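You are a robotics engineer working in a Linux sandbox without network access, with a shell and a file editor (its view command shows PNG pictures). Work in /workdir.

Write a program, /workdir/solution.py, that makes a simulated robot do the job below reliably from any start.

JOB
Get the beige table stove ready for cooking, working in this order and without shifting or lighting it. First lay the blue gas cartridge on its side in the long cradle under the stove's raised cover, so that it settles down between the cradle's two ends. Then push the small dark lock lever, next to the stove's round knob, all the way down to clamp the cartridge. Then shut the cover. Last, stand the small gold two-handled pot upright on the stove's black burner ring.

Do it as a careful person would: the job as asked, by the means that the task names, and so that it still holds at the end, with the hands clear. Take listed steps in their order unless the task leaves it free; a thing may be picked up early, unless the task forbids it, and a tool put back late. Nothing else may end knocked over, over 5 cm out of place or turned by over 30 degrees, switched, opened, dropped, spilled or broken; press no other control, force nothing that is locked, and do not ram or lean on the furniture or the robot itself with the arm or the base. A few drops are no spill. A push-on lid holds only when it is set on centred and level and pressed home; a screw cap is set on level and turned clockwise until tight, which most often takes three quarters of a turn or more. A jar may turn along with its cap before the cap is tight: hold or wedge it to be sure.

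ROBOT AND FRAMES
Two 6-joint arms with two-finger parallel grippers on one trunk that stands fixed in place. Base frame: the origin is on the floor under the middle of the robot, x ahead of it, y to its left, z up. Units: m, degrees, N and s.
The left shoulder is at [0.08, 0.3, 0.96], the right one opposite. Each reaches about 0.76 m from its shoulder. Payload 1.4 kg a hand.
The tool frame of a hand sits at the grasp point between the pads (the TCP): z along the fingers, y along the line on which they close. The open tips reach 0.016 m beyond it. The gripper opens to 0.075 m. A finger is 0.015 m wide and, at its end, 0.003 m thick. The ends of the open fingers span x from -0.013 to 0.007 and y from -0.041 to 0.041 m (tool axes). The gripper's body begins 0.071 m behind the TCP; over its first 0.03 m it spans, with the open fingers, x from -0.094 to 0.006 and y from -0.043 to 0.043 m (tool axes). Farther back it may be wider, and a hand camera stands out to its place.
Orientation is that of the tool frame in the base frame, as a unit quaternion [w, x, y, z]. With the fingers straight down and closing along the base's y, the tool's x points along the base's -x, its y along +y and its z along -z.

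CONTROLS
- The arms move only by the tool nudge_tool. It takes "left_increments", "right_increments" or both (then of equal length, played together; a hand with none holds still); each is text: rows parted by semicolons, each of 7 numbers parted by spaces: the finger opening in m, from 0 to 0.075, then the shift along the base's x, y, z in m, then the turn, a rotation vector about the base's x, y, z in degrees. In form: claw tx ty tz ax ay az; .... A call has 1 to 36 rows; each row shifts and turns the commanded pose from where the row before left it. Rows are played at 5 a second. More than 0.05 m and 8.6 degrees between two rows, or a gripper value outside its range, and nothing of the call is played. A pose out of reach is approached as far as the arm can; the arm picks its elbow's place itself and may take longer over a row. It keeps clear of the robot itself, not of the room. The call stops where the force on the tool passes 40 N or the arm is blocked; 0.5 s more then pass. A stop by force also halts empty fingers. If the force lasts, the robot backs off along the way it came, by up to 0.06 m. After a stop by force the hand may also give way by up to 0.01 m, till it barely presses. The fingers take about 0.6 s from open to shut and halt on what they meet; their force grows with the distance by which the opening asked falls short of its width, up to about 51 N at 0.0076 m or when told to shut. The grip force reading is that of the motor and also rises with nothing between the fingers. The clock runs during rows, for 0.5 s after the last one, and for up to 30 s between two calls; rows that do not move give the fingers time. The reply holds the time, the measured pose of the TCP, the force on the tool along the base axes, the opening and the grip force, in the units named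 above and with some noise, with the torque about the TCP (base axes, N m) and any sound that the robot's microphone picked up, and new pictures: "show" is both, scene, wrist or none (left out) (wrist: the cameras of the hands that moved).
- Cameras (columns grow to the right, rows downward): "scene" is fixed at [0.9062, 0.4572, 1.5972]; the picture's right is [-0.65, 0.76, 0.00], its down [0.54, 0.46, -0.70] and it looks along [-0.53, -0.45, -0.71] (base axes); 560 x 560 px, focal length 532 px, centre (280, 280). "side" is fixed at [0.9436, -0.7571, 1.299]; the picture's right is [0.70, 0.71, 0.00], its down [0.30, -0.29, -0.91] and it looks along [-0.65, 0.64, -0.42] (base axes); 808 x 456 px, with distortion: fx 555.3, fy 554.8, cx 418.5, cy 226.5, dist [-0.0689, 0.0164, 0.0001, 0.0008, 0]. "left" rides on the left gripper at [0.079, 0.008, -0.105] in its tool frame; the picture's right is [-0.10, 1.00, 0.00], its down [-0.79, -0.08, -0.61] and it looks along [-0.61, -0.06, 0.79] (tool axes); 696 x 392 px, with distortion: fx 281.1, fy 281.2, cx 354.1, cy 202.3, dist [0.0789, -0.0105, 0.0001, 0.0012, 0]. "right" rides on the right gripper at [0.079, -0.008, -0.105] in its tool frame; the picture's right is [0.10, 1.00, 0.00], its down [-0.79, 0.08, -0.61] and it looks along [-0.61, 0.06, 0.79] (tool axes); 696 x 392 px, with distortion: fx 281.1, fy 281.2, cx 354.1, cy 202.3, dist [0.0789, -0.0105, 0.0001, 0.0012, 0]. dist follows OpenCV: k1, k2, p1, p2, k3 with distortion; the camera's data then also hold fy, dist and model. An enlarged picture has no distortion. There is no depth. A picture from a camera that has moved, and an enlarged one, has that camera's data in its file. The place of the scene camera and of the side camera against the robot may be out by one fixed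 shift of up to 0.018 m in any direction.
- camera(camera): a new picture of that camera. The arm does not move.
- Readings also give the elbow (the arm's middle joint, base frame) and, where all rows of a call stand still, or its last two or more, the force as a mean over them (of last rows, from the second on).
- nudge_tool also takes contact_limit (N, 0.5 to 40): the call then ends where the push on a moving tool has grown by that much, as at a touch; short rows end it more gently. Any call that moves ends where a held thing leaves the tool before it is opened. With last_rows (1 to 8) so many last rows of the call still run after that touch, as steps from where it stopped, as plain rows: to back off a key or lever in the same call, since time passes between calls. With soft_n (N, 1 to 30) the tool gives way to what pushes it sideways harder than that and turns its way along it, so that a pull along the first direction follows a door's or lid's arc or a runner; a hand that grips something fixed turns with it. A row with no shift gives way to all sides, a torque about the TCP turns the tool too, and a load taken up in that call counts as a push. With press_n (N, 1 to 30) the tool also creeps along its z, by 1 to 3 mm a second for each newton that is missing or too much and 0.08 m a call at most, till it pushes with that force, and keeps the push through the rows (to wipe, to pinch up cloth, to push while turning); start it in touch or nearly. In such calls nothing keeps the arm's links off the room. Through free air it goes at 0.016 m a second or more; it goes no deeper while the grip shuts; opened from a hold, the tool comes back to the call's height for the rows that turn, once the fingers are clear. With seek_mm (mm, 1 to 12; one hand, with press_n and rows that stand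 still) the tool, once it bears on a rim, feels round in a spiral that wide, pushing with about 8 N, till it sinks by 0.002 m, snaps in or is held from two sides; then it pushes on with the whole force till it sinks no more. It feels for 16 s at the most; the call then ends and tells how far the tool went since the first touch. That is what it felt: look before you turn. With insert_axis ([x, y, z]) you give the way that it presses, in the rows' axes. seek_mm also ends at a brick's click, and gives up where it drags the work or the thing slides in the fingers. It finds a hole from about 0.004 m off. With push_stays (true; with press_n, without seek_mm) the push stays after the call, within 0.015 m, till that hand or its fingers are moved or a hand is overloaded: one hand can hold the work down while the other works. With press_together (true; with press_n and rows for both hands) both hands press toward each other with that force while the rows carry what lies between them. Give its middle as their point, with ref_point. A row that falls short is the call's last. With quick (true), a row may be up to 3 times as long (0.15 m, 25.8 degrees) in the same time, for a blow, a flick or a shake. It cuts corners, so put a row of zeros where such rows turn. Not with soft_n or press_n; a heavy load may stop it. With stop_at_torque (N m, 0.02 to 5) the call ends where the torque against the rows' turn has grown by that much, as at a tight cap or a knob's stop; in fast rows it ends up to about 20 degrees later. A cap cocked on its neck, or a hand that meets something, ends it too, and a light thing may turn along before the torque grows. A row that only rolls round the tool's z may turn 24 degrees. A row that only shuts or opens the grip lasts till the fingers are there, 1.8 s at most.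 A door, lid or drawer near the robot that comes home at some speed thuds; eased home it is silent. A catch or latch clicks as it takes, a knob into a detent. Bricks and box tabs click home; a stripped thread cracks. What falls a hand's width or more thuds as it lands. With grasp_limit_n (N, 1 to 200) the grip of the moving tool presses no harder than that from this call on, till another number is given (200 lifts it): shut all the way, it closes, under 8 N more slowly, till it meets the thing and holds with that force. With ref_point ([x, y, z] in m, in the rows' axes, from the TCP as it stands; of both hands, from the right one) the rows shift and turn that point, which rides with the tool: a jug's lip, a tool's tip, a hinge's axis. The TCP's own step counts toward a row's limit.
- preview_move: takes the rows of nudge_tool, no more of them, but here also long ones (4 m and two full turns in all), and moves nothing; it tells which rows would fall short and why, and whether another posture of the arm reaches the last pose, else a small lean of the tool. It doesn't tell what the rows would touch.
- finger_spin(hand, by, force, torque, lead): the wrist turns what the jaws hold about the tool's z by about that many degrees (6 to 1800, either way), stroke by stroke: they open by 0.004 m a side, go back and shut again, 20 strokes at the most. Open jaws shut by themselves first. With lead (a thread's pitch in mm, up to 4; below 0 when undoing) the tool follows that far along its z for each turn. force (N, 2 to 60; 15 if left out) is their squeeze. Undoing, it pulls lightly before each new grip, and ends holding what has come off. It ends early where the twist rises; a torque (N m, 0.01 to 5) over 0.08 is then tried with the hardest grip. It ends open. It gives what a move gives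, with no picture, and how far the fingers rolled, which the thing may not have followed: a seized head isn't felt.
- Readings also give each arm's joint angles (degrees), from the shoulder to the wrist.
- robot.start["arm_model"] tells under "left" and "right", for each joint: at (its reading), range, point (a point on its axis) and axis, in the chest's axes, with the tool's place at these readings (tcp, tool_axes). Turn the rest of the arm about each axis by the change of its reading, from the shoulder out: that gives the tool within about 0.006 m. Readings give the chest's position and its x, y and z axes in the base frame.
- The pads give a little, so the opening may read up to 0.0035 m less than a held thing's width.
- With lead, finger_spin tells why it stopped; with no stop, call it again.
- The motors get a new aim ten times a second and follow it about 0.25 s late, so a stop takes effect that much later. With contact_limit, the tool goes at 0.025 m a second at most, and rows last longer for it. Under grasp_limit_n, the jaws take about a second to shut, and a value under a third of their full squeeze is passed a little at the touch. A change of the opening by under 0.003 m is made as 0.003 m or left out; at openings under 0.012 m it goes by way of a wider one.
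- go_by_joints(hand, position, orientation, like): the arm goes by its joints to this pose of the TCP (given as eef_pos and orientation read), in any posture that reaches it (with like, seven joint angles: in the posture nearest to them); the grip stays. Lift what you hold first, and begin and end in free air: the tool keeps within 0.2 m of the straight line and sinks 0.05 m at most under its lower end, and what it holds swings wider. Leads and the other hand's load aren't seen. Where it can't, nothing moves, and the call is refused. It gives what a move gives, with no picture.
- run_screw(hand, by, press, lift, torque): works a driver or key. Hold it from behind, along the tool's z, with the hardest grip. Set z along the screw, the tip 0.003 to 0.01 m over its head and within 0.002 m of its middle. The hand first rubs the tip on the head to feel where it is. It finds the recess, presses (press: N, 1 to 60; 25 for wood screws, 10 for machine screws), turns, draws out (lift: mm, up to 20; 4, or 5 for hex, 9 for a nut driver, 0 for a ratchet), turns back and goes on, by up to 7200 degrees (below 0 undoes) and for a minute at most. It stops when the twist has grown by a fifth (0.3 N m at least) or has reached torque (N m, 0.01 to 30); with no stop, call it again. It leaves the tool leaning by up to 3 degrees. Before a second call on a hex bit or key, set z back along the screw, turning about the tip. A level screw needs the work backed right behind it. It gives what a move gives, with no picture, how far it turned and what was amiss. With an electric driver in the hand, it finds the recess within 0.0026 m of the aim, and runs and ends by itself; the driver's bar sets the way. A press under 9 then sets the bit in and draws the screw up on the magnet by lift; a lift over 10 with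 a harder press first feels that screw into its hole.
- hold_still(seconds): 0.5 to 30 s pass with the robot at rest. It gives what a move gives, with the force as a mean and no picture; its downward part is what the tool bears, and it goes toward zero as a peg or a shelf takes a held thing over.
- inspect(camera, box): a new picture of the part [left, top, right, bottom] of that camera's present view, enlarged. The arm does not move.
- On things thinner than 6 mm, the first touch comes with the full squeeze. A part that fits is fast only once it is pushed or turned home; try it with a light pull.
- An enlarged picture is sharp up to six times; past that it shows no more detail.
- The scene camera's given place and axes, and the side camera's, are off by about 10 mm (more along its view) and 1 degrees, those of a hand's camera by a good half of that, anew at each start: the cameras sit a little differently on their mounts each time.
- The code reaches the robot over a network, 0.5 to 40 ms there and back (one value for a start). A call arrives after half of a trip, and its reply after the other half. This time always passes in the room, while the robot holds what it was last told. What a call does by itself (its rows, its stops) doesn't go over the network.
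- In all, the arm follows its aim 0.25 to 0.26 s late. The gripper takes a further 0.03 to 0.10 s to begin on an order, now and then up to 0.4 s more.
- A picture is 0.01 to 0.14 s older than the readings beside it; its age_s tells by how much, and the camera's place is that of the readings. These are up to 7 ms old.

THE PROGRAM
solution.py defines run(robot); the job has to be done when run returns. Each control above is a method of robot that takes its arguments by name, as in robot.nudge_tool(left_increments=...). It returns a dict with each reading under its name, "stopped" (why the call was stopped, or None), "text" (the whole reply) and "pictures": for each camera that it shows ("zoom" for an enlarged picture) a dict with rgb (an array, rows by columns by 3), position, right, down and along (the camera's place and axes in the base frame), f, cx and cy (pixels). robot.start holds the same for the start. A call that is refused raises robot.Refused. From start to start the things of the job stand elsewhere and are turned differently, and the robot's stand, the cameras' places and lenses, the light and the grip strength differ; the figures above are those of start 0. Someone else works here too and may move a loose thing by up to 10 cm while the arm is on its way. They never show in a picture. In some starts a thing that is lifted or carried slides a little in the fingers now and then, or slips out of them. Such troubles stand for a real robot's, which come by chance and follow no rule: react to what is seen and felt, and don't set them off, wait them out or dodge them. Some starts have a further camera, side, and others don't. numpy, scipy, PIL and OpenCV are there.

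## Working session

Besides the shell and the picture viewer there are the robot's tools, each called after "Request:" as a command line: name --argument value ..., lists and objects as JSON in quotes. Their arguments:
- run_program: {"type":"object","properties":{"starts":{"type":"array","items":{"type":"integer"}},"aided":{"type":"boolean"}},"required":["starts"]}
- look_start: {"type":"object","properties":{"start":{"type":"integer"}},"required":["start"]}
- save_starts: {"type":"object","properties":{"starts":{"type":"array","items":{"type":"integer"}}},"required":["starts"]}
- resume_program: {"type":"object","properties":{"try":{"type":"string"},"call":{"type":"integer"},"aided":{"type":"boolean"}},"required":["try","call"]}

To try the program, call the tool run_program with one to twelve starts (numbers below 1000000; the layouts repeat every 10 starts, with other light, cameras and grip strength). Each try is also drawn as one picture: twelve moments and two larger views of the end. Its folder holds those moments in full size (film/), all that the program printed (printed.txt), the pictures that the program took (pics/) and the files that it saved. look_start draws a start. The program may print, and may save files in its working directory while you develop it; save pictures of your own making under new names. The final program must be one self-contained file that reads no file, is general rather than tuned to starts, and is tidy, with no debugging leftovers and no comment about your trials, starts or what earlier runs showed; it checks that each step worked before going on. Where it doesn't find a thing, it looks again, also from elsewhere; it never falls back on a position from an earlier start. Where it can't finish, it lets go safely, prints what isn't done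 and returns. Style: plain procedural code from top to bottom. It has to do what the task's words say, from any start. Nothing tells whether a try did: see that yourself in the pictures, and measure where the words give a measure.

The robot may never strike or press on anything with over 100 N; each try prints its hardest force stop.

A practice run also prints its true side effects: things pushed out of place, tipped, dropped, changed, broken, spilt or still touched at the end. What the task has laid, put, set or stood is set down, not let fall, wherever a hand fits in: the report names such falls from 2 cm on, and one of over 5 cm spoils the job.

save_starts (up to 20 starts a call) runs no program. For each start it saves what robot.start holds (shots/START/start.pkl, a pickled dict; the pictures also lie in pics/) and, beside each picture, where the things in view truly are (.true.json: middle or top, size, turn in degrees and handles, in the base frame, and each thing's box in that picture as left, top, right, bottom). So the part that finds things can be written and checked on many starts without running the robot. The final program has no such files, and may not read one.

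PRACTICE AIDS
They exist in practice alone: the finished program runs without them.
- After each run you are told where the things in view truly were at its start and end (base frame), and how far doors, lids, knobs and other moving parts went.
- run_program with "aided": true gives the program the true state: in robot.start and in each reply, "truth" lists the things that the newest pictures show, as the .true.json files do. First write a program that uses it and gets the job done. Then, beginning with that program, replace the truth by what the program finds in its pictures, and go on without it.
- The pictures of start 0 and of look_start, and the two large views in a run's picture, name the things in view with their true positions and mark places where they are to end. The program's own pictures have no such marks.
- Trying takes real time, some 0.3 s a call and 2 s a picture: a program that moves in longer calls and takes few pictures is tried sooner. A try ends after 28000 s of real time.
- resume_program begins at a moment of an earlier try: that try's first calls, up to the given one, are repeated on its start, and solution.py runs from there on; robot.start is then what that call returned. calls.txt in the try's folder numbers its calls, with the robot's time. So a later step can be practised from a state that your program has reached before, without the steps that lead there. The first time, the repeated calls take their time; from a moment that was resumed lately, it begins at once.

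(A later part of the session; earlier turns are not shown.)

```bash
cd /workdir && ls && ls runs | tail -20 && python3 dev/sum.py 013; wc -l src/*.py
```

```text
build.sh
dev
final.py
m0.png
m1.png
mont.py
o1.txt
o2.txt
pics
runs
shots
solution.py
src
src_bak2
start0
tab.py
v.png
w.png
007_start0
008_start0
009_start0
009_start3
009_start4
010_start0
010_start3
010_start4
010_start6
011_start21
011_start22
011_start25
011_start27
011_start28
011_start29
012_start21
013_start21
013_start28
013_start33
013_start34
013_start21 | take, lever 0.028, cover 115.5, thud@146.8, cover 0.0, take, <The stove is ready for cooking.> | min brate 0.61 look 0.50 ollow 0.51 _grip 0.43 _ring 0.58
013_start28 | take, take, lever 0.028, cover 115.5, cover 0.0, take, <The stove is ready for cooking.> | min brate 0.68 look 0.49 ollow 0.52 _grip 0.47 _ring 0.58
013_start33 | take, take, lever 0.028, cover 115.5, thud@191.4, cover 0.0, take, <The stove is ready for cooking.> | min brate 0.70 look 0.49 ollow 0.56 _grip 0.46 _ring 0.56
013_start34 | take, take, lever 0.028, cover 115.5, thud@203.7, reach@207.4, cover 0.0, take, <The stove is ready for cooking.> | min brate 0.70 look 0.49 ollow 0.47 _grip 0.48 _ring 0.56
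  110 src/a_head.py
  162 src/b_models.py
  292 src/c_vision.py
  196 src/d_arms.py
  207 src/e_looks.py
  121 src/f_hold.py
  156 src/g_can.py
  111 src/h_stove.py
   59 src/i_pot.py
   85 src/z_run.py
 1499 total
```

```bash
cd /workdir && cat src/a_head.py src/b_models.py src/c_vision.py
```

```text
"""Get the table stove ready: cartridge in, lock lever down, cover shut, pot on the burner ring.

The things are found by laying wire models of them over the camera pictures. The stove is the reference: each
picture of it from a hand's camera tells how far that hand truly is from where its motors read it.
Poses are 4 x 4 matrices; a twist is a shift in metres and a rotation vector in degrees.
"""
from itertools import product
from types import SimpleNamespace

import cv2
import numpy as np
from scipy.spatial.transform import Rotation

HANDS = ("left", "right")
OPEN = 0.075
UP = np.array([0.0, 0.0, 1.0])

# The stove's frame: origin under its middle, x away from the knob's face, z up.
STOVE_TOP = 0.075
RING = np.array([0.0, 0.048, 0.115])
SEAT = np.array([0.013, -0.1172, 0.049])
HINGE = np.array([0.0, -0.171, 0.075])
LEVER = np.array([-0.150, -0.086, 0.057])
LEVER_TRAVEL = 0.028
COVER_OPEN = 115.0
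LOWEST_IN_CRADLE = 0.0625  # the tool's height under which the fingers have no room to open between the walls
OVER_CRADLE = (((-0.11, 0, 0.155), 0), ((-0.1, 0.04, 0.14), -20))  # places from the seat, and headings, to look from

# The cartridge's frame: origin in its middle, x toward its nozzle. The pot's: origin under it, x through a handle.
CAN_RADIUS = 0.033
POT_RADIUS = 0.069
POT_HEIGHT = 0.075

# For each thing: the opening with which the fingers come to it, and the range that they read when they hold it.
OPENING = {"cartridge": OPEN, "pot": 0.045}
GRIPPED = {"cartridge": (0.058, 0.069), "pot": (0.0008, 0.011)}
NARROW = 0.0685  # the opening that frees the cartridge between the cradle's walls
ASTRIDE = 0.034  # the opening with the cover's edge between the fingers


class Failed(Exception):
    """A try at a step has gone wrong."""


# ---------------------------------------------------------------- poses

def turn(v):
    return cv2.Rodrigues(np.radians(np.asarray(v, float)))[0]


def turn_between(A, B):
    """The rotation vector that takes the axes of pose A to those of pose B."""
    return Rotation.from_matrix(B[:3, :3] @ A[:3, :3].T).as_rotvec(degrees=True)


def frame(R=np.eye(3), p=(0, 0, 0)):
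    T = np.eye(4)
    T[:3, :3], T[:3, 3] = R, p
    return T


def apply(T, P):
    return np.asarray(P, float) @ T[:3, :3].T + T[:3, 3]


def shifted(T, d):
    return frame(T[:3, :3], T[:3, 3] + d)


def twisted(T, x, pivot=None):
    """The pose moved by a twist about a pivot, by default its own origin."""
    R, c = turn(x[3:]), T[:3, 3] if pivot is None else pivot
    return frame(R @ T[:3, :3], R @ (T[:3, 3] - c) + c + x[:3])


def relative(A, B):
    """Pose B in the frame A."""
    return np.linalg.solve(A, B)


def heading(d):
    return float(np.degrees(np.arctan2(d[1], d[0])))


def yawed(yaw, p):
    return frame(turn([0, 0, yaw]), p)


def level(T):
    return yawed(heading(T[:3, 0]), T[:3, 3])


def unrolled(T):
    """The pose turned about its x till its y is level."""
    y = np.cross(UP, T[:3, 0])
    y /= np.linalg.norm(y)
    return frame(np.c_[T[:3, 0], y, np.cross(T[:3, 0], y)], T[:3, 3])


def pointing(p, yaw, tilt=0.0, roll=0.0):
    """A tool pose with the fingers down, their tips leaning by tilt toward yaw and by roll to the left of it."""
    return frame(turn([0, 0, yaw]) @ turn([roll, 0, 0]) @ turn([0, 180 - tilt, 0]), p)


def spread(shift, angle, axes=np.eye(3)):
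    """Covariance of a twist from its deviations along and about the given axes."""
    A = np.kron(np.eye(2), axes)
    return A @ np.diag(np.r_[np.broadcast_to(shift, 3), np.broadcast_to(angle, 3)] ** 2) @ A.T


# ---------------------------------------------------------------- shapes

def solid(a, b, dark=False, drawn="abs"):
    """Convex body between the polygons a and b. drawn names the edges to look for: of a, of b, of the sides."""
    a, b = np.array(a, float), np.array(b, float)
    n, i = len(a), np.arange(len(a))
    a2, b2 = np.roll(a, -1, 0), np.roll(b, -1, 0)
    normals = np.vstack([np.cross(a2 - a, b - a), np.cross(a[1] - a[0], a[2] - a[0]),
                         np.cross(b[1] - b[0], b[2] - b[0])])
    anchors = np.vstack([a, a[0], b[0]])
    normals /= np.linalg.norm(normals, axis=1)[:, None]
    normals *= np.sign(((anchors - (a + b).mean(0) / 2) * normals).sum(1))[:, None]
    return {"a": a, "b": b, "normals": normals, "offsets": (normals * anchors).sum(1), "dark": dark,
            "from": np.vstack([a, b, a]), "to": np.vstack([a2, b2, b]),
            "drawn": np.repeat([c in drawn for c in "abs"], n),
            "faces": np.c_[np.tile(i, 3), np.r_[np.full(n, n), np.full(n, n + 1), (i - 1) % n]]}


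def block(x, y, z, T=np.eye(4), **looks):
    corners = [(x[0], y[0]), (x[1], y[0]), (x[1], y[1]), (x[0], y[1])]
    return solid(*[apply(T, [(u, v, zi) for u, v in corners]) for zi in z], **looks)


def drum(r, z, T=np.eye(4), sides=32, **looks):
    t = np.arange(sides) * 2 * np.pi / sides
    return solid(*[apply(T, np.c_[ri * np.cos(t), ri * np.sin(t), np.full(sides, zi)])
                   for ri, zi in zip(np.broadcast_to(r, 2), z)], **looks)


def rod(a, b, r, **looks):
    """A level round bar from a to b."""
    d = np.subtract(b, a)
    return drum(r, (0, np.linalg.norm(d)), yawed(heading(d), a) @ frame(turn([0, 90, 0])), 12, **looks)


def placed(solids, T):
    return [solid(apply(T, s["a"]), apply(T, s["b"])) for s in solids]


def cover_shape(angle):
    T = frame(turn([angle, 0, 0]), HINGE)
    return [block((-0.135, 0.135), (0.003, 0.097), (0.0153, 0.017), T),
            block((-0.135, 0.135), (0.003, 0.0045), (0.0015, 0.0153), T),
            block((-0.029, 0.029), (0.073, 0.0925), (0.017, 0.032), T, dark=True)]


def lever_shape(down):
    return [block((-0.158, -0.135), (-0.0965, -0.0755), (0.051 - down, 0.056 - down), dark=True)]


def body_shape():
    along_x, ring = turn([0, 90, 0]), frame(p=RING * [1, 1, 0])
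    parts = [block((-0.1336, 0.1336), (-0.0717, 0.1666), (0.01, STOVE_TOP)),
             block((-0.135, -0.1124), (-0.1675, -0.0717), (0.01, STOVE_TOP)),
             block((0.1254, 0.135), (-0.1675, -0.0717), (0.01, STOVE_TOP)),
             block((-0.1124, 0.1254), (-0.1675, -0.1628), (0.01, STOVE_TOP)),
             block((-0.1124, 0.1254), (-0.1628, -0.0717), (0.01, 0.016), drawn=""),
             drum(0.1007, (STOVE_TOP, 0.085), ring, 16, dark=True),
             drum(0.036, (0.085, 0.104), ring, 16, drawn=""),
             drum(0.0185, (-0.1447, -0.135), frame(along_x, (0, -0.132, 0.042)), 16, dark=True),
             block((-0.1565, -0.1447), (-0.136, -0.128), (0.0225, 0.0615), dark=True),
             drum(0.012, (-0.1015, -0.0915), frame(along_x, SEAT * [0, 1, 1]), 12)]
    for k in range(5):
        T = ring @ yawed(72 * k, (0, 0, 0))
        parts += [block((0.0324, 0.1118), (-0.0027, 0.0027), (0.1024, RING[2]), T, dark=True),
                  block((0.097, 0.1118), (-0.0027, 0.0027), (STOVE_TOP, 0.1024), T, dark=True)]
    return parts


def can_shape():
    T = frame(turn([0, 90, 0]))
    return [drum(CAN_RADIUS, (-0.093, 0.043), T), drum(CAN_RADIUS, (0.043, 0.0695), T, drawn="bs"),
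            drum((CAN_RADIUS, 0.02), (0.0695, 0.087), T, drawn="bs"), drum(0.015, (0.087, 0.093), T, 16, drawn="bs")]


def pot_shape(handles=True):
    parts = [drum(0.0686, (0.004, 0.072), sides=48, drawn="as"),
             drum(0.072, (0.072, 0.0745), sides=48, drawn="ab"),
             drum(0.0685, (0.0745, POT_HEIGHT), sides=48, drawn="b")]
    for s in (-1, 1) if handles else ():
        path = [(s * x, y, 0.066) for x, y in ((0.063, -0.028), (0.1035, -0.024), (0.1035, 0.024), (0.063, 0.028))]
        parts += [rod(a, b, 0.0043, dark=True, drawn="s") for a, b in zip(path, path[1:])]
    return parts


def finger_shape(opening):
    """Both fingers and their carriage, in the tool's frame."""
    # At each z: the x of the slanted and of the straight edge, the y of the inner face, and of the outer at each edge.
    cuts = [(0.0145, -0.0055, 0.0063, 0.0001, 0.0027, 0.0027), (-0.009, -0.025, 0.0056, 0.0004, 0.0074, 0.0074),
            (-0.029, -0.0427, 0.0071, 0.0017, 0.011, 0.0137), (-0.058, -0.09, 0.007, 0.002, 0.017, 0.027),
            (-0.07, -0.094, 0.007, 0.002, 0.017, 0.027)]
    parts = [block((-0.094, 0.008), (-0.047, 0.047), (-0.09, -0.058), drawn="")]
    for s in (-1, 1):
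        rings = [[(x, s * (opening / 2 + y), z) for x, y in ((x0, y0), (x1, y0), (x1, y2), (x0, y1))]
                 for z, x0, x1, y0, y1, y2 in cuts]
        parts += [solid(a, b, dark=True, drawn=d) for a, b, d in zip(rings, rings[1:], ("as", "s", "", ""))]
    return parts


def wrist_shape():
    """The gripper's motor, and the camera on its stalk."""
    return [drum(0.032, (-0.19, -0.09), frame(p=(-0.044, 0, 0)), 8),
            block((0.066, 0.096), (-0.02, 0.02), (-0.124, -0.094)),
            block((-0.02, 0.07), (-0.012, 0.012), (-0.128, -0.11))]


def hand_shape(opening):
    return finger_shape(opening) + wrist_shape()


def skin(solids, spacing=0.009):
    """Points all over the sides of the solids."""
    points = []
    for s in solids:
        a, b = s["a"], s["b"]
        for t in np.linspace(0, 1, 2 + int(np.linalg.norm(b - a, axis=1).max() / spacing)):
            ring = a + t * (b - a)
            step = np.roll(ring, -1, 0) - ring
            for corner, d in zip(ring, step):
                n = 1 + int(np.linalg.norm(d) / spacing)
                points.append(corner + d * (np.arange(n) / n)[:, None])
    return np.vstack(points)


def gap(solids, P):
    """A lower bound of the distance between the points and the solids; below 0 where one is inside."""
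    return min((P @ s["normals"].T - s["offsets"]).max(1).min() for s in solids)


def wire(solids, spacing=0.004):
    """Points along the solids' edges, each with its direction and the normals of the two faces that meet there."""
    rows = []
    for s in solids:
        d = s["to"] - s["from"]
        length = np.linalg.norm(d, axis=1)
        count = np.maximum(1, np.round(length / spacing)).astype(int)
        e = np.repeat(np.arange(len(d)), count)
        u = np.concatenate([(np.arange(c) + 0.5) / c for c in count])
        e, u = e[s["drawn"][e]], u[s["drawn"][e]]
        rows.append(np.c_[s["from"][e] + d[e] * u[:, None], (d / length[:, None])[e], s["normals"][s["faces"][e, 0]],
                          s["normals"][s["faces"][e, 1]], np.full(len(e), s["dark"]), (length / count / spacing)[e]])
    a = np.vstack(rows)
    return {"P": a[:, :3], "along": a[:, 3:6], "N1": a[:, 6:9], "N2": a[:, 9:12], "dark": a[:, 12] > 0,
            "weight": np.minimum(a[:, 13], 1.0), "solids": solids}


def hidden(solids, P, eye):
    """Which of the points are covered by one of the solids, seen from eye."""
    covered = np.zeros(len(P), bool)
    for s in solids:
        rate = (eye - P) @ s["normals"].T
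        t = (s["offsets"] - 2e-4 - P @ s["normals"].T) / np.where(np.abs(rate) < 1e-12, 1e-12, rate)
        covered |= np.maximum(np.where(rate < 0, t, 0).max(1), 0) < np.minimum(np.where(rate < 0, 1, t).min(1), 1)
    return covered


BODY = body_shape()
CAN = can_shape()
POT = pot_shape()
SHAPES = {"cartridge": CAN, "pot": POT}


# ---------------------------------------------------------------- pictures

def prepare(pic):
    """A view: the picture without distortion, the logarithms of its colours, and its camera's matrix and pose."""
    K = np.array([[pic["f"], 0, pic["cx"] - 0.5], [0, pic.get("fy", pic["f"]), pic["cy"] - 0.5], [0, 0, 1]])
    rgb = np.ascontiguousarray(pic["rgb"])
    valid = np.ones(rgb.shape[:2], np.uint8)
    if pic.get("dist") is not None:
        maps = cv2.initUndistortRectifyMap(K, np.array(pic["dist"], float), None, K, rgb.shape[1::-1], cv2.CV_32FC1)
        rgb = cv2.remap(rgb, *maps, cv2.INTER_CUBIC, borderMode=cv2.BORDER_REPLICATE)
        valid = cv2.remap(valid, *maps, cv2.INTER_NEAREST)
    u, _, vt = np.linalg.svd(np.c_[pic["right"], pic["down"], pic["along"]])
    return {"log": cv2.GaussianBlur(np.log(rgb.astype(np.float32) + 25), (0, 0), 0.7), "K": K, "kept": {},
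            "pose": frame(u @ vt, pic["position"]),
            "valid": cv2.erode(valid, np.ones((7, 7), np.uint8), borderValue=0)}


def project(view, P):
    """Pixels of points in the base frame."""
    c = (P - view["pose"][:3, 3]) @ view["pose"][:3, :3]
    return c[..., :2] / np.maximum(c[..., 2:], 1e-3) * np.diag(view["K"])[:2] + view["K"][:2, 2]


def nearest(view, uv):
    """Row and column of the nearest pixel; the picture's border stands for all that lies outside."""
    h, w = view["valid"].shape
    return np.clip(np.rint(uv[..., 1]), 0, h - 1).astype(int), np.clip(np.rint(uv[..., 0]), 0, w - 1).astype(int)


def masked(view, solids, T=np.eye(4), grow=5):
    """The view without the pixels that the solids take up."""
    mask = np.zeros_like(view["valid"])
    for s in solids:
        uv = np.clip(project(view, apply(T, s["from"])), -5000, 5000)
        cv2.fillConvexPoly(mask, cv2.convexHull(np.rint(uv).astype(np.int32)), 1)
    return {**view, "valid": view["valid"] * (cv2.dilate(mask, np.ones((2 * grow + 1,) * 2, np.uint8)) == 0)}


def outline(view, model, T, screens=()):
    """The edges of a model at pose T that show in the view: points, pixels, outward normals there, and weights."""
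    eye = view["pose"][:3, 3]
    own_eye = apply(np.linalg.inv(T), eye)
    ray = own_eye - model["P"]
    ray /= np.linalg.norm(ray, axis=1)[:, None]
    c1, c2 = (ray * model["N1"]).sum(1), (ray * model["N2"]).sum(1)
    rim = (c1 > 0) != (c2 > 0)
    fold = (c1 > 0.1) & (c2 > 0.1) & ((model["N1"] * model["N2"]).sum(1) < 0.6) & ~model["dark"]
    P = apply(T, model["P"])
    uv = project(view, P)
    i = np.flatnonzero((rim | fold) & (view["valid"][nearest(view, uv)] > 0))
    i = i[~hidden(model["solids"], model["P"][i], own_eye) & ~hidden(screens, P[i], eye)]
    t, out = (project(view, P[i] + 1e-4 * d @ T[:3, :3].T) - uv[i]
              for d in (model["along"][i], model["N1"][i] + model["N2"][i]))
    n = np.c_[t[:, 1], -t[:, 0]] / (np.linalg.norm(t, axis=1)[:, None] + 1e-12)
    n *= np.where((out * n).sum(1) < 0, -1, 1)[:, None]
    return {"own": model["P"][i], "uv": uv[i], "n": n, "dark": model["dark"][i],
            "weight": model["weight"][i] * np.where(rim[i], 1.0, 0.6)}


def contrast(g):
    """The grey part and the size of a change of colour, in which a change of hue counts double."""
    grey = g.mean(-1)
    return grey, np.sqrt(grey ** 2 + 4 * ((g - grey[..., None]) ** 2).mean(-1))


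def find_edges(view, o, reach):
    """For each point of an outline: how far along its normal the likeliest edge is, and how clear."""
    s = np.arange(-reach - 2, reach + 3, dtype=float)
    line = o["uv"][:, None] + s[None, :, None] * o["n"][:, None]
    side = np.c_[-o["n"][:, 1], o["n"][:, 0]][:, None]
    colours = sum(cv2.remap(view["log"], (line + k * side).astype(np.float32), None, cv2.INTER_LINEAR,
                            borderMode=cv2.BORDER_REPLICATE) for k in (-1.5, 0, 1.5)) / 3
    grey, size = contrast((colours[:, 2:] - colours[:, :-2]) / 2)
    size = np.where((grey < 0) & o["dark"][:, None], 0.2 * size, size)
    core = size[:, 1:-1]
    peak = (core >= size[:, :-2]) & (core > size[:, 2:]) & (view["valid"][nearest(view, line[:, 2:-2])] > 0)
    clear = peak * core / (core + 0.04)
    i, k = np.arange(len(clear)), (clear * np.exp(-0.5 * (s[2:-2] / (0.8 * reach)) ** 2)).argmax(1)
    a, b, c = size[i, k], size[i, k + 1], size[i, k + 2]
    return s[k + 2] + np.clip(0.5 * (a - c) / np.minimum(a - 2 * b + c, -1e-9), -1, 1), clear[i, k]


def match(view, o):
    """The share of an outline that lies on edges of the picture; little of it in view counts against it."""
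    if len(o["uv"]) == 0:
        return 0.0
    d, clear = find_edges(view, o, 3)
    return float((clear * o["weight"] * np.exp(-0.5 * (d / 1.2) ** 2)).sum() / (o["weight"].sum() + 4))


def edge_maps(view):
    """Blurred edge strength by the normal's direction: 16 maps for edges that grow lighter, 16 for any."""
    if "edges" not in view["kept"]:
        gx, gy = (cv2.Sobel(view["log"], cv2.CV_32F, dx, 1 - dx, scale=1 / 8) for dx in (1, 0))
        steps = [contrast(gx * float(np.cos(a)) + gy * float(np.sin(a))) for a in np.arange(8) * np.pi / 8]
        maps = []
        for k, (grey, size) in enumerate(steps):
            s = np.maximum(size - 1.5 * steps[(k + 4) % 8][1], 0)
            s /= s + 0.04
            maps.append([cv2.GaussianBlur(cv2.dilate(m, np.ones((5, 5), np.uint8)), (0, 0), 1.7)
                         for m in (s * (grey > 0), s * (grey < 0), s)])
        view["kept"]["edges"] = np.array([m[kind] for kind in (0, 1, 2, 2) for m in maps])
    return view["kept"]["edges"]


def rough_match(view, o, T, twists, pivot):
    """For many twists of pose T at once, how well the outline then meets edges of the picture."""
    k = np.linspace(0, len(o["uv"]) - 1, min(len(o["uv"]), 220)).astype(int)
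    channel = np.rint(np.arctan2(o["n"][k, 1], o["n"][k, 0]) * 8 / np.pi).astype(int) % 16 + 16 * ~o["dark"][k]
    P, weight = apply(T, o["own"][k]) - pivot, o["weight"][k] * (1 + o["dark"][k])
    scores = []
    for x in np.array_split(twists, 1 + len(twists) // 2000):
        R = Rotation.from_rotvec(x[:, 3:], degrees=True).as_matrix()
        row, col = nearest(view, project(view, P @ R.transpose(0, 2, 1) + pivot + x[:, None, :3]))
        scores.append((edge_maps(view)[channel, row, col] * view["valid"][row, col]) @ weight)
    return np.concatenate(scores) / weight.sum()


def refine(view, model, T, cov, pivot=None, x=np.zeros(6), screens=(), reaches=(10, 7, 5, 4, 3, 3)):
    """The twist of pose T, near x and likely under cov, that lays the model's edges on those of the picture."""
    prior = information = np.linalg.inv(cov)
    for reach in reaches:
        o = outline(view, model, twisted(T, x, pivot), screens)
        if len(o["uv"]) < 12:
            break
        d, clear = find_edges(view, o, reach)
        aim = o["uv"] + o["n"] * d[:, None]

        def miss(y):
            return ((project(view, apply(twisted(T, y, pivot), o["own"])) - aim) * o["n"]).sum(1)

        for _ in range(3):
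            r = miss(x)
            J = np.array([(miss(x + e) - r) / e.sum() for e in np.diag([1e-5] * 3 + [1e-3] * 3)]).T
            weight = 0.1 * clear * o["weight"] / (1 + (r / (0.3 * reach)) ** 2)
            information = J.T @ (J * weight[:, None]) + prior
            x = x - np.linalg.solve(information, J.T @ (weight * r) + prior @ x)
    pose = twisted(T, x, pivot)
    o = outline(view, model, pose, screens)
    return SimpleNamespace(pose=pose, twist=x, cov=np.linalg.inv(information), score=match(view, o),
                           seen=float(o["weight"].sum()), odd=float(np.sqrt(x @ prior @ x)))


def best_few(scores, places, count, apart):
    """Indices of the best scores whose places lie apart from each other."""
    scores, found = np.array(scores, float), []
    while len(found) < count and np.isfinite(scores.max()):
        found.append(int(scores.argmax()))
        scores[np.linalg.norm(places - places[found[-1]], axis=1) < apart] = -np.inf
    return found


def align(view, model, T, cov, pivot=None, screens=(), tries=4):
    """Like refine, from the best of many twists drawn from cov."""
    pivot = T[:3, 3] if pivot is None else pivot
    starts = [np.zeros(6)]
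    o = outline(view, model, T, screens)
    if len(o["uv"]) >= 12:
        twists = 1.4 * np.random.default_rng(0).standard_normal((6000, 6)) @ np.linalg.cholesky(cov).T
        middle = apply(T, o["own"].mean(0)) - pivot
        places = project(view, pivot + middle + twists[:, :3] + np.cross(np.radians(twists[:, 3:]), middle))
        starts += [twists[i] for i in best_few(rough_match(view, o, T, twists, pivot), places, tries, 5)]
    fits = [refine(view, model, T, cov, pivot, x, screens) for x in starts]
    return max(fits, key=lambda fit: fit.score * (fit.seen + 1) ** 0.3 / (1 + 0.003 * fit.odd ** 2))


def mean_over(view, image, P):
    """The mean of an image over each set of points, and the share of them that is in view."""
    row, col = nearest(view, project(view, P))
    ok = view["valid"][row, col] > 0
    return (image[row, col] * ok).sum(-1) / np.maximum(ok.sum(-1), 1), ok.mean(-1)


def grid(middle, reach, step):
    x, y = np.meshgrid(*[np.arange(-r, r + 1e-9, step) for r in np.broadcast_to(reach, 2)])
    return np.c_[x.ravel(), y.ravel(), np.zeros(x.size)] + middle


def blueness(view):
    r, g, b = cv2.split(cv2.GaussianBlur(view["log"], (0, 0), 1.5))
    return np.clip((g + b) / 2 - r - np.maximum(g - b - 0.25, 0), -0.45, 0.25)


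def goldness(view):
    r, g, b = cv2.split(cv2.GaussianBlur(view["log"], (0, 0), 1.5))
    return np.clip(g - b - np.maximum(r - g - 0.25, 0) - 2 * np.maximum(g - r, 0), 0.2, 0.75)


def golden(view, T):
    """Whether the picture has the pot's colour where a pot at this pose would be."""
    return mean_over(view, goldness(view), apply(T, grid(POT_HEIGHT * UP, 0.045, 0.009)))[0] > 0.42


def can_colour(view, blue, middles, axes):
    """How much bluer than their surroundings the labels of cartridges at these places would be."""
    across = np.cross(axes, middles - view["pose"][:3, 3])
    across *= CAN_RADIUS / np.linalg.norm(across, axis=1)[:, None]
    label = np.array(list(product(np.linspace(-0.08, 0.032, 6), (-0.7, 0, 0.7))))
    around = np.array(list(product(np.linspace(-0.08, 0.057, 6), (-1.4, 1.4))) + [(-0.125, 0), (0.09, 0), (0.115, 0)])
    (inner, share), (outer, outer_share) = (
        mean_over(view, blue, middles[:, None] + axes[:, None] * p[:, :1] + across[:, None] * p[:, 1:])
        for p in (label, around))
    return np.where((share > 0.3) & (outer_share > 0.2), (inner - outer) * np.sqrt(share), 0)


def median_colour(view, P, screens=()):
    """The median redness and blueness at those of the points that show; not numbers if too few do."""
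    row, col = nearest(view, project(view, P))
    ok = (view["valid"][row, col] > 0) & ~hidden(screens, P, view["pose"][:3, 3])
    if ok.mean() < 0.2:
        return np.full(2, np.nan)
    return np.median(view["log"][row[ok], col[ok]] @ np.array([[1, 0, 0], [-1, 0.5, 0.5]]).T, axis=0)


def can_surface(view, T, start, end, screens):
    """The colour of a stretch of a cartridge's side."""
    eye = apply(np.linalg.inv(T), view["pose"][:3, 3])
    angles = np.arctan2(eye[2], eye[1]) + np.radians(np.arange(-40, 41, 10))
    P = [(x, CAN_RADIUS * np.cos(a), CAN_RADIUS * np.sin(a)) for x in np.arange(start, end, 0.003) for a in angles]
    return median_colour(view, apply(T, P), screens)


def fit_can(view, T, cov, screens, tries=4):
    """Align a cartridge. The cream band between its label and its nozzle tells its ends apart: band is 1 where
    that shows in its place, -1 where it doesn't, and 0 where the place is out of sight."""
    fit = align(view, wire(CAN, 0.003), T, cov, None, screens, tries)
    step = (can_surface(view, fit.pose, 0.048, 0.065, screens) - can_surface(view, fit.pose, 0.012, 0.038, screens))[0]
    fit.band = int(step > 0.22) - int(step <= 0.22)
    return fit


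def search_can(view, middle, reach, screens, on_table):
    """The best fit of a cartridge that lies with its middle at the height of the given point and near it, or None."""
    blue, bare = blueness(view), masked(view, screens, grow=2) if on_table else view
    spots, yaws = grid(middle, reach, 0.01), np.arange(0, 360, 10)
    axes = np.c_[np.cos(np.radians(yaws)), np.sin(np.radians(yaws)), 0 * yaws]
    scores = np.concatenate([can_colour(bare, blue, spots, np.tile(a, (len(spots), 1))) for a in axes])
    spots, axes = np.tile(spots, (len(axes), 1)), np.repeat(axes, len(spots), 0)
    fits = []
    for i in best_few(scores, spots - 0.025 * axes, 4, 0.035):
        T = yawed(heading(axes[i]), spots[i])
        for U in (T, T @ yawed(180, (-0.05, 0, 0))) if scores[i] > max(0.08, 0.5 * scores.max()) else ():
            cov = spread((0.016, 0.007, 0.007 if on_table else 0.012), (0.1, 1 if on_table else 8, 6), U[:3, :3])
            fit = fit_can(view, U, cov, screens, 3)
            table = median_colour(bare, grid(middle - CAN_RADIUS * UP, 0.2, 0.01))
            darker, bluer = (can_surface(view, fit.pose, -0.085, 0.037, screens) - table) * [-1, 1]
            fit.merit = fit.score + 0.2 * fit.band + 0.3 * min(bluer, 0.5) + 0.3 * min(darker, 0.4)
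            fit.sure = fit.band > 0 and fit.score > 0.45 and fit.merit > 0.85
            if fit.score > 0.36 and fit.seen > 40 and bluer > 0.15 and fit.merit > 0.6:
                fits.append(fit)
    return max(fits, key=lambda fit: fit.merit, default=None)


def search_pot(view, middle, reach, screens, on_table):
    """The best fit of a pot that stands at the height of the given point and near it, or None."""
    gold, spots = goldness(view), grid(middle, reach, 0.008)
    t = np.arange(16) * np.pi / 8
    circle = np.c_[np.cos(t), np.sin(t), 0 * t]
    inner, share = mean_over(view, gold, spots[:, None] + np.vstack([0.03 * circle, 0.058 * circle]) + POT_HEIGHT * UP)
    outer = mean_over(view, gold, spots[:, None] + 0.09 * circle + POT_HEIGHT * UP)[0]
    scores = np.where(share > 0.3, (inner - outer) * np.sqrt(share), 0)
    bowl, whole, fits = wire(pot_shape(handles=False), 0.003), wire(POT, 0.003), []
    handles = wire(POT[len(bowl["solids"]):], 0.003)
    for i in best_few(scores, spots, 3, 0.03):
        if scores[i] > max(0.06, 0.6 * scores.max()):
            cov = spread((0.01, 0.01, 0.006), (1, 1, 0.1)) if on_table else spread(0.01, (8, 8, 0.1))
            T = align(view, bowl, frame(p=spots[i]), cov, None, screens, 3).pose
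            cover = list(screens) + placed(bowl["solids"], T)
            turns = [T @ yawed(yaw, (0, 0, 0)) for yaw in range(0, 180, 3)]
            T = max(turns, key=lambda U: match(view, outline(view, handles, U, cover)))
            fit = refine(view, whole, T, spread(0.003, (1, 1, 3)), screens=screens, reaches=(5, 4, 3))
            fit.merit = fit.score + 0.5 * scores[i]
            fit.sure = fit.score > (0.4 if on_table else 0.5) and golden(view, fit.pose)
            if fit.score > 0.3 and fit.seen > 60:
                fits.append(fit)
    return max(fits, key=lambda fit: fit.merit, default=None)


def search_stove(view, middle, reach, shape):
    """The best fit of the stove anywhere near the given point, its knob toward the robot, or None."""
    model, guesses = wire(shape), []
    whole = {**view, "valid": np.ones_like(view["valid"])}
    shifts = np.vstack([grid((0, 0, z), reach, 0.008) for z in (-0.05, 0, 0.05)])
    for yaw in range(-42, 43, 6):
        T = yawed(yaw, middle)
        scores = rough_match(view, outline(whole, model, T), T, np.c_[shifts, 0 * shifts], T[:3, 3])
        guesses += [(scores[i], shifted(T, shifts[i])) for i in best_few(scores, shifts, 2, 0.03)]
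    guesses.sort(key=lambda guess: -guess[0])
    fits = [align(view, model, T, spread((0.015, 0.015, 0.02), (0.7, 0.7, 2)), tries=2) for _, T in guesses[:4]]
    return max((fit for fit in fits if fit.score > 0.38 and fit.seen > 200), key=lambda fit: fit.score, default=None)
```

```bash
cd /workdir && cat src/d_arms.py src/e_looks.py
```

```text
# ---------------------------------------------------------------- arms

# Covariance of a hand's errors before it has seen the stove: six joint offsets and a free twist.
UNCHECKED = np.diag(np.r_[0.5, 0.6, 0.8, 2, 2, 2, [0.015] * 3, 1, 1, 1] ** 2)


def new_hand(start, name):
    """A hand's state: its arm's geometry, what is known of its errors, and what it holds."""
    m = start["arm_model"][name]
    keep = [i for i, (low, high) in enumerate(m["range"]) if high > low]
    chest = frame(np.array(start["chest axes"]).T, start["chest position"])
    axes = np.array(m["axis"], float)[keep] @ chest[:3, :3].T
    u, _, vt = np.linalg.svd(np.array(m["tool_axes"]).T)
    return SimpleNamespace(
        name=name, keep=keep, home=np.array(m["at"], float)[keep], range=np.array(m["range"], float)[keep],
        axes=axes / np.linalg.norm(axes, axis=1)[:, None], points=apply(chest, np.array(m["point"])[keep]),
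        tool=chest @ frame(u @ vt, m["tcp"]), opening=OPEN, held=None, grip=None, mount=None, looked=None,
        error=np.zeros(12), cov=UNCHECKED.copy())


def forward(hand, q):
    """The tool's pose at these joint angles, the joints' places, and the tool's twist per degree of each."""
    R, t, axes, points = np.eye(3), np.zeros(3), [], []
    for axis, point, angle in zip(hand.axes, hand.points, q - hand.home):
        axes.append(R @ axis)
        points.append(R @ point + t)
        Q = turn(axis * angle)
        t, R = t + R @ (point - Q @ point), R @ Q
    T, axes, points = frame(R, t) @ hand.tool, np.array(axes), np.array(points)
    return T, points, np.c_[np.radians(np.cross(axes, T[:3, 3] - points)), axes].T


def error_map(hand, q):
    """Maps the hand's errors, an offset for each joint and a free twist, to its twist away from where it is read."""
    return np.c_[forward(hand, q)[2], np.eye(6)]


def truly_at(hand, q):
    T, points, J = forward(hand, q)
    return twisted(T, J @ hand.error[:6] + hand.error[6:]), points, J


def inverse(hand, T):
    """The joint angles that truly bring the tool to T, whatever their ranges; None if it is too far."""
    q, scale = hand.home.copy(), np.r_[1, 1, 1, [0.0035] * 3]
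    for _ in range(30):
        now, _, J = truly_at(hand, q)
        miss, J = np.r_[T[:3, 3] - now[:3, 3], turn_between(now, T)] * scale, J * scale[:, None]
        if np.linalg.norm(miss) < 2e-4:
            return (q + 180) % 360 - 180
        step = np.linalg.solve(J.T @ J + 3e-8 * np.eye(6), J.T @ miss)
        q += step * np.minimum(1, 25 / np.r_[[np.abs(step[:5]).max()] * 5, 1])
    return None


def slack(hand, T):
    """Degrees that the joints have to spare at this pose, the elbow's counted from nearly straight."""
    q = inverse(hand, T)
    if q is None:
        return -90.0
    return float(min((q - hand.range[:, 0]).min(), (hand.range[:, 1] - q).min(), (q[2] - 28) / 2))


def joints(w, hand):
    return np.array(w.now[hand.name + "_joint angles"], float)[hand.keep]


def width(w, hand):
    return float(w.now[hand.name + "_gripper_width"])


def read_pose(w, hand):
    a, b, c, d = w.now[hand.name + "_orientation"]
    return frame(Rotation.from_quat([b, c, d, a]).as_matrix(), w.now[hand.name + "_eef_pos"])


def tool_pose(w, hand):
    """Where the tool truly is, as far as is known."""
    return twisted(read_pose(w, hand), error_map(hand, joints(w, hand)) @ hand.error)


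def outward(hand, p):
    """The level direction from the shoulder to a point, and the distance."""
    d = (p - hand.points[0]) * [1, 1, 0]
    return d / np.linalg.norm(d), np.linalg.norm(d)


# ---------------------------------------------------------------- moves

def play(w, hand, rows, **options):
    """Play twists as rows; True if they all ran."""
    lines = ["%.4f " % hand.opening + " ".join("%.5f" % v for v in row) for row in rows]
    for i in range(0, len(lines), 36):
        w.now = w.robot.nudge_tool(**{hand.name + "_increments": ";".join(lines[i:i + 36])}, **options)
        if w.now["stopped"]:
            return False
    return True


def rows_along(poses, step):
    rows = []
    for A, B in zip(poses, poses[1:]):
        x = np.r_[B[:3, 3] - A[:3, 3], turn_between(A, B)]
        n = 1 + int(max(np.linalg.norm(x[:3]) / step, np.linalg.norm(x[3:]) / 8.4))
        rows += [x / n] * n
    return rows


def straight(w, hand, *poses, step=0.015, **options):
    """Move the tool in straight lines through these poses."""
    q = inverse(hand, poses[-1])
    error = error_map(hand, joints(w, hand) if q is None else q) @ hand.error
    return play(w, hand, rows_along([read_pose(w, hand)] + [twisted(T, -error) for T in poses], step), **options)


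def settle(w, hand, T, within=0.002, tries=3):
    """Go to a pose nearby and make up for the joints' friction. Where something is in the way, ease off."""
    for attempt in range(tries):
        before = tool_pose(w, hand)
        miss = T[:3, 3] - before[:3, 3]
        if np.linalg.norm(miss) < within and np.linalg.norm(turn_between(before, T)) < 1.2:
            return
        if not straight(w, hand, T):
            return
        if attempt and np.linalg.norm(T[:3, 3] - tool_pose(w, hand)[:3, 3]) > max(0.009, 0.8 * np.linalg.norm(miss)):
            play(w, hand, rows_along([np.eye(4), frame(p=-1.5 * miss)], 0.015))
            return


def set_grip(w, hand, opening, **options):
    hand.opening = float(np.clip(opening, 0, OPEN))
    play(w, hand, np.zeros((3, 6)), **options)


def stove_shape(w):
    return BODY + cover_shape(w.cover) + lever_shape(w.lever)


def loose_things(w, but=None):
    """The shapes of the cartridge and the pot where they were last seen, unless a hand holds them."""
    held = [hand.held for hand in w.hands.values()]
    return [s for name, T in w.things.items() if name != but and name not in held and T is not None
            for s in placed(SHAPES[name], T)]


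def obstacles(w):
    table = block((-2, 2), (-2, 2), (-0.05, 0))
    return placed(stove_shape(w) + [table], w.stove) + loose_things(w)


def over_stove(w, p, margin=0.0):
    x, y, _ = apply(np.linalg.inv(w.stove), p)
    return abs(x) < 0.135 + margin and abs(y) < 0.168 + margin


def hand_points(w, hand):
    held = [apply(hand.grip, skin(SHAPES[hand.held], 0.015))] if hand.held else []
    return np.vstack([skin(hand_shape(max(width(w, hand), 0 if hand.held else hand.opening)))] + held)


def within_reach(hand, T):
    """The pose, drawn toward the shoulder if that brings it within the arm's reach."""
    poses = (shifted(T, -pull * outward(hand, T[:3, 3])[0]) for pull in np.arange(0, 0.2, 0.015))
    return next((U for U in poses if slack(hand, U) > 3), T)


def travel(w, hand, goal, step=0.035):
    """Go through free air to a pose, over the things in the way."""
    start, points, solids = tool_pose(w, hand), hand_points(w, hand), obstacles(w)
    if slack(hand, goal) < 0:
        raise Failed("the %s hand can't reach the place" % hand.name)
    wanted = min(0.02, *(gap(solids, apply(T, points)) - 0.003 for T in (start, goal)))
    ways = [[]]
    for height in (0.11, 0.14, 0.18, 0.21):
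        a, b = (within_reach(hand, shifted(T, max(0, w.stove[2, 3] + height - apply(T, points)[:, 2].min()) * UP))
                for T in (start, goal))
        ways += [way for way in ([a], [b], [a, b]) if all(slack(hand, T) > 0 for T in way)]
    best, path = -1.0, None
    for way in ways:
        corners = [joints(w, hand)] + [inverse(hand, T) for T in way + [goal]]
        qs = corners[:1]
        for q in corners[1:]:
            far = np.linalg.norm(forward(hand, q)[0][:3, 3] - forward(hand, qs[-1])[0][:3, 3])
            qs += list(np.linspace(qs[-1], q, 2 + int(max(1.15 * far / step, np.abs(q - qs[-1]).max() / 7)))[1:])
        room = min(gap(solids, apply(truly_at(hand, a + t * (b - a))[0], points))
                   for a, b in zip(qs, qs[1:]) for t in (0.33, 0.67, 1))
        if room > best:
            best, path = room, qs
        if room >= wanted:
            break
    if best < min(wanted, 0.004):
        raise Failed("the %s hand has no free way" % hand.name)
    if not play(w, hand, rows_along([forward(hand, q)[0] for q in path], 0.049)):
        raise Failed("the %s hand was stopped on its way" % hand.name)


# ---------------------------------------------------------------- looking

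def hand_picture(w, hand):
    """A view from the hand at rest; its pose is still the one that came with the picture."""
    play(w, hand, np.zeros((1, 6)), show="wrist")
    reply = w.now if hand.name in w.now.get("pictures", {}) else w.robot.camera(camera=hand.name)
    return prepare(reply["pictures"][hand.name])


def calibrate(w, hand):
    """Find the camera's seat on the hand from where it sees the fingers, at two openings; True if both agree."""
    mounts, scores = [], []
    for opening in (0.04, OPEN):
        set_grip(w, hand, opening)
        view, T = hand_picture(w, hand), read_pose(w, hand)
        fit = align(view, wire(finger_shape(width(w, hand)), 0.002), T,
                    spread((0.005, 0.005, 0.008), 0.3, view["pose"][:3, :3]), view["pose"][:3, 3], tries=8)
        mounts.append(relative(fit.pose, view["pose"]))
        scores.append(fit.score)
    hand.mount = mounts[int(np.argmax(scores))]
    agree = np.linalg.norm(mounts[0][:3, 3] - mounts[1][:3, 3]) < 0.003
    if agree:
        hand.mount[:3, 3] = (mounts[0][:3, 3] + 2 * mounts[1][:3, 3]) / 3
    return agree and min(scores) > 0.4


def look(w, hand):
    """A view from the hand without its fingers. Where the stove shows, that corrects the hand's pose."""
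    view = hand_picture(w, hand)
    T, H = tool_pose(w, hand), error_map(hand, joints(w, hand))
    view["pose"] = T @ hand.mount
    view = masked(view, finger_shape(width(w, hand)), T)
    if hand.looked is not None:
        way = np.linalg.norm(T[:3, 3] - hand.looked[:3, 3]) + 0.002 * np.linalg.norm(turn_between(hand.looked, T))
        hand.cov[6:, 6:] += spread(0.0015 + 0.015 * way, 0.4 + 2 * way)
    hand.looked, cov = T, H @ hand.cov @ H.T
    bare = masked(view, SHAPES[hand.held], T @ hand.grip, 8) if hand.held else view
    fit = align(bare, wire(stove_shape(w)), w.stove, cov, T[:3, 3], loose_things(w))
    view["anchored"] = fit.score > 0.36 and fit.seen > 40 and fit.odd < 7
    if view["anchored"]:
        gain = hand.cov @ H.T @ np.linalg.inv(cov)
        hand.error = hand.error - gain @ fit.twist
        hand.cov = hand.cov - gain @ (cov - fit.cov) @ gain.T
        view["pose"] = tool_pose(w, hand) @ hand.mount
    elif fit.seen > 250:
        w.stove_in_doubt = True
        raise Failed("the stove doesn't show where it should")
    return view


def room_view(w, camera):
    """A view from a fixed camera without the arms, its pose corrected by the stove if that is known."""
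    view = prepare(w.robot.camera(camera=camera)["pictures"][camera])
    cube = 0.03 * np.array([[1, 1, 1], [-1, 1, -1], [-1, -1, 1], [1, -1, -1]])
    for hand in w.hands.values():
        T, points, _ = truly_at(hand, joints(w, hand))
        links = [solid(a + cube, b + cube) for a, b in zip(points[1:], points[2:])]
        view = masked(masked(view, links), hand_shape(width(w, hand)), T, 2)
    if not w.stove_in_doubt:
        fit = align(view, wire(stove_shape(w)), w.stove, spread(0.015, 1.0), view["pose"][:3, 3], loose_things(w))
        if fit.score > 0.38 and fit.seen > 100:
            view["pose"] = w.stove @ relative(fit.pose, view["pose"])
    return view


def viewpoint(w, hand, target, swing=0.0):
    """A high pose from which the hand's camera sees the target clear of the fingers."""
    out = outward(hand, target)[0]
    ahead = turn([0, 0, swing]) @ out
    for height, tilt in product((0.27, 0.24), (22, 16, 10, 28, 34, 40, 48)):
        T = pointing(target * [1, 1, 0] + (w.stove[2, 3] + height) * UP, heading(ahead), tilt)
        eye = apply(T, hand.mount[:3, 3])
        back = (eye[2] - target[2]) * np.tan(np.radians(tilt + 19)) - (target - eye) @ ahead
        T = shifted(T, -back * ahead)
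        if outward(hand, T[:3, 3])[1] > 0.19 and slack(hand, T) > 4:
            return T
    return pointing(hand.points[0] * [1, 1, 0] + 0.22 * out + (w.stove[2, 3] + 0.24) * UP, heading(out), 8)


def side_of(hand):
    return np.sign(hand.points[0][1])


def park(w, hand, swing=10, reach=0.21, height=0.26, tilt=20):
    """Take the hand to a high place in front of its shoulder, beside the stove."""
    yaw = swing * side_of(hand)
    place = hand.points[0] * [1, 1, 0] + turn([0, 0, yaw]) @ [reach, 0, w.stove[2, 3] + height]
    travel(w, hand, pointing(place, yaw, tilt))


def find_stove(w):
    """Search the fixed cameras' pictures for the stove, then those of the hands."""
    middle = np.array([0.5, 0.0, w.robot.start["chest position"][2] - 0.18])
    for camera in w.cameras * 2 + list(HANDS):
        if camera in HANDS:
            hand = w.hands[camera]
            if not hand.held:
                out = outward(hand, middle)[0]
                back_off(w, hand)
                straight(w, hand, pointing(hand.points[0] * [1, 1, 0] + 0.25 * out + (middle[2] + 0.28) * UP,
                                           heading(out), 35), step=0.025)
            view = masked(hand_picture(w, hand), finger_shape(width(w, hand)), read_pose(w, hand), 20)
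        else:
            view = room_view(w, camera)
        fit = search_stove(view, middle, (0.2, 0.25), stove_shape(w))
        if fit is not None:
            w.stove, w.stove_in_doubt = level(fit.pose), False
            for hand in w.hands.values():
                hand.error, hand.cov = np.zeros(12), UNCHECKED.copy()
            return
    raise Failed("the stove isn't to be seen")


def search(w, name, view, middle, reach, height=0.0):
    """The best fit in a view of the cartridge or the pot with its underside at that height over the table, or None."""
    middle = middle * [1, 1, 0] + (w.stove[2, 3] + height + (CAN_RADIUS if name == "cartridge" else 0)) * UP
    screens = placed(stove_shape(w), w.stove) + loose_things(w, name)
    fit = (search_can if name == "cartridge" else search_pot)(view, middle, reach, screens, height == 0)
    if fit is not None and height == 0:
        ray = fit.pose[:3, 3] - view["pose"][:3, 3]
        fit.pose = shifted(level(fit.pose), ray * (middle[2] - fit.pose[2, 3]) / ray[2])
    return fit


def note(w, name, T):
    """Note a thing's pose. It counts as level unless it clearly leans."""
    T = unrolled(T) if name == "cartridge" else T
    w.things[name] = level(T) if T[2, 2] > np.cos(np.radians(4)) else T


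def lose(w, name, near):
    """Note that a thing isn't where it was thought to be."""
    w.things[name], w.last[name] = None, near[:3, 3]


def inspect_table(w, hand, name, place, reach):
    """Search round a place on the table from the hand; what is in doubt gets more looks from other sides."""
    side = side_of(hand)
    for swing in (0, -30, 30):
        x, y, _ = apply(np.linalg.inv(w.stove), place)
        beside = apply(w.stove, (x, side * max(side * y, 0.35 if swing == 0 else 0.29), 0))
        travel(w, hand, viewpoint(w, hand, beside, side * swing))
        fit = search(w, name, look(w, hand), place, reach)
        if fit is None:
            return False
        if fit.sure:
            note(w, name, fit.pose)
            return True
        place, reach = fit.pose[:3, 3], 0.1
    return False


def inspect_stove(w, hand, name):
    """Search the stove's top and its cradle from the hand, for a thing that has fallen there."""
    place = apply(w.stove, SEAT if name == "cartridge" else RING)
    heights = (0.02, 0.045, STOVE_TOP, RING[2]) if name == "cartridge" else (0.05, 0.085, RING[2])
    for swing in (0, -25, 25):
        travel(w, hand, viewpoint(w, hand, place, side_of(hand) * swing))
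        view = look(w, hand)
        fits = [search(w, name, view, place, (0.16, 0.22), height) for height in heights]
        fits = [fit for fit in fits if fit is not None and over_stove(w, fit.pose[:3, 3], 0.06)]
        if not fits:
            return False
        fit = max(fits, key=lambda fit: fit.merit)
        if fit.sure:
            note(w, name, fit.pose)
            return True
        place = fit.pose[:3, 3]
    return False


def locate(w, hand, name):
    """Find a thing: near its last place, where a fixed camera suggests, or anywhere on the hand's side."""
    hand.opening = OPEN
    if name in w.last:
        if over_stove(w, w.last[name], 0.02) and inspect_stove(w, hand, name):
            return
        if inspect_table(w, hand, name, w.last[name], 0.2):
            return
        if over_stove(w, w.last[name], 0.1) and inspect_stove(w, hand, name):
            return
    places = [apply(w.stove, (x, side_of(hand) * y, 0)) for x, y in ((0, 0.35), (-0.05, 0.55), (0.15, 0.4))]
    park(w, hand)
    for camera in w.cameras:
        fit = search(w, name, room_view(w, camera), places[0], 0.3)
        if fit is not None and inspect_table(w, hand, name, fit.pose[:3, 3], 0.15):
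            return
    if not (any(inspect_table(w, hand, name, place, 0.28) for place in places) or inspect_stove(w, hand, name)):
        raise Failed("the %s isn't to be seen" % name)


def follow(w, hand, name):
    """Look whether a thing is still where it was, and note its place anew. False if it isn't."""
    view, T = look(w, hand), w.things[name]
    screens = placed(stove_shape(w), w.stove)
    if name == "cartridge":
        fit = fit_can(view, T, spread((0.006, 0.004, 0.004), (0.1, 1.5, 2), T[:3, :3]), screens)
        there = fit.band >= 0 or fit.score > 0.55
    else:
        fit = align(view, wire(POT, 0.003), T, spread(0.004, (1, 1, 2)), None, screens)
        there = golden(view, fit.pose) or fit.score > 0.5
    there = there and fit.score > 0.38 and fit.seen > 25 and fit.odd < 6
    if there:
        note(w, name, fit.pose)
    return there
```

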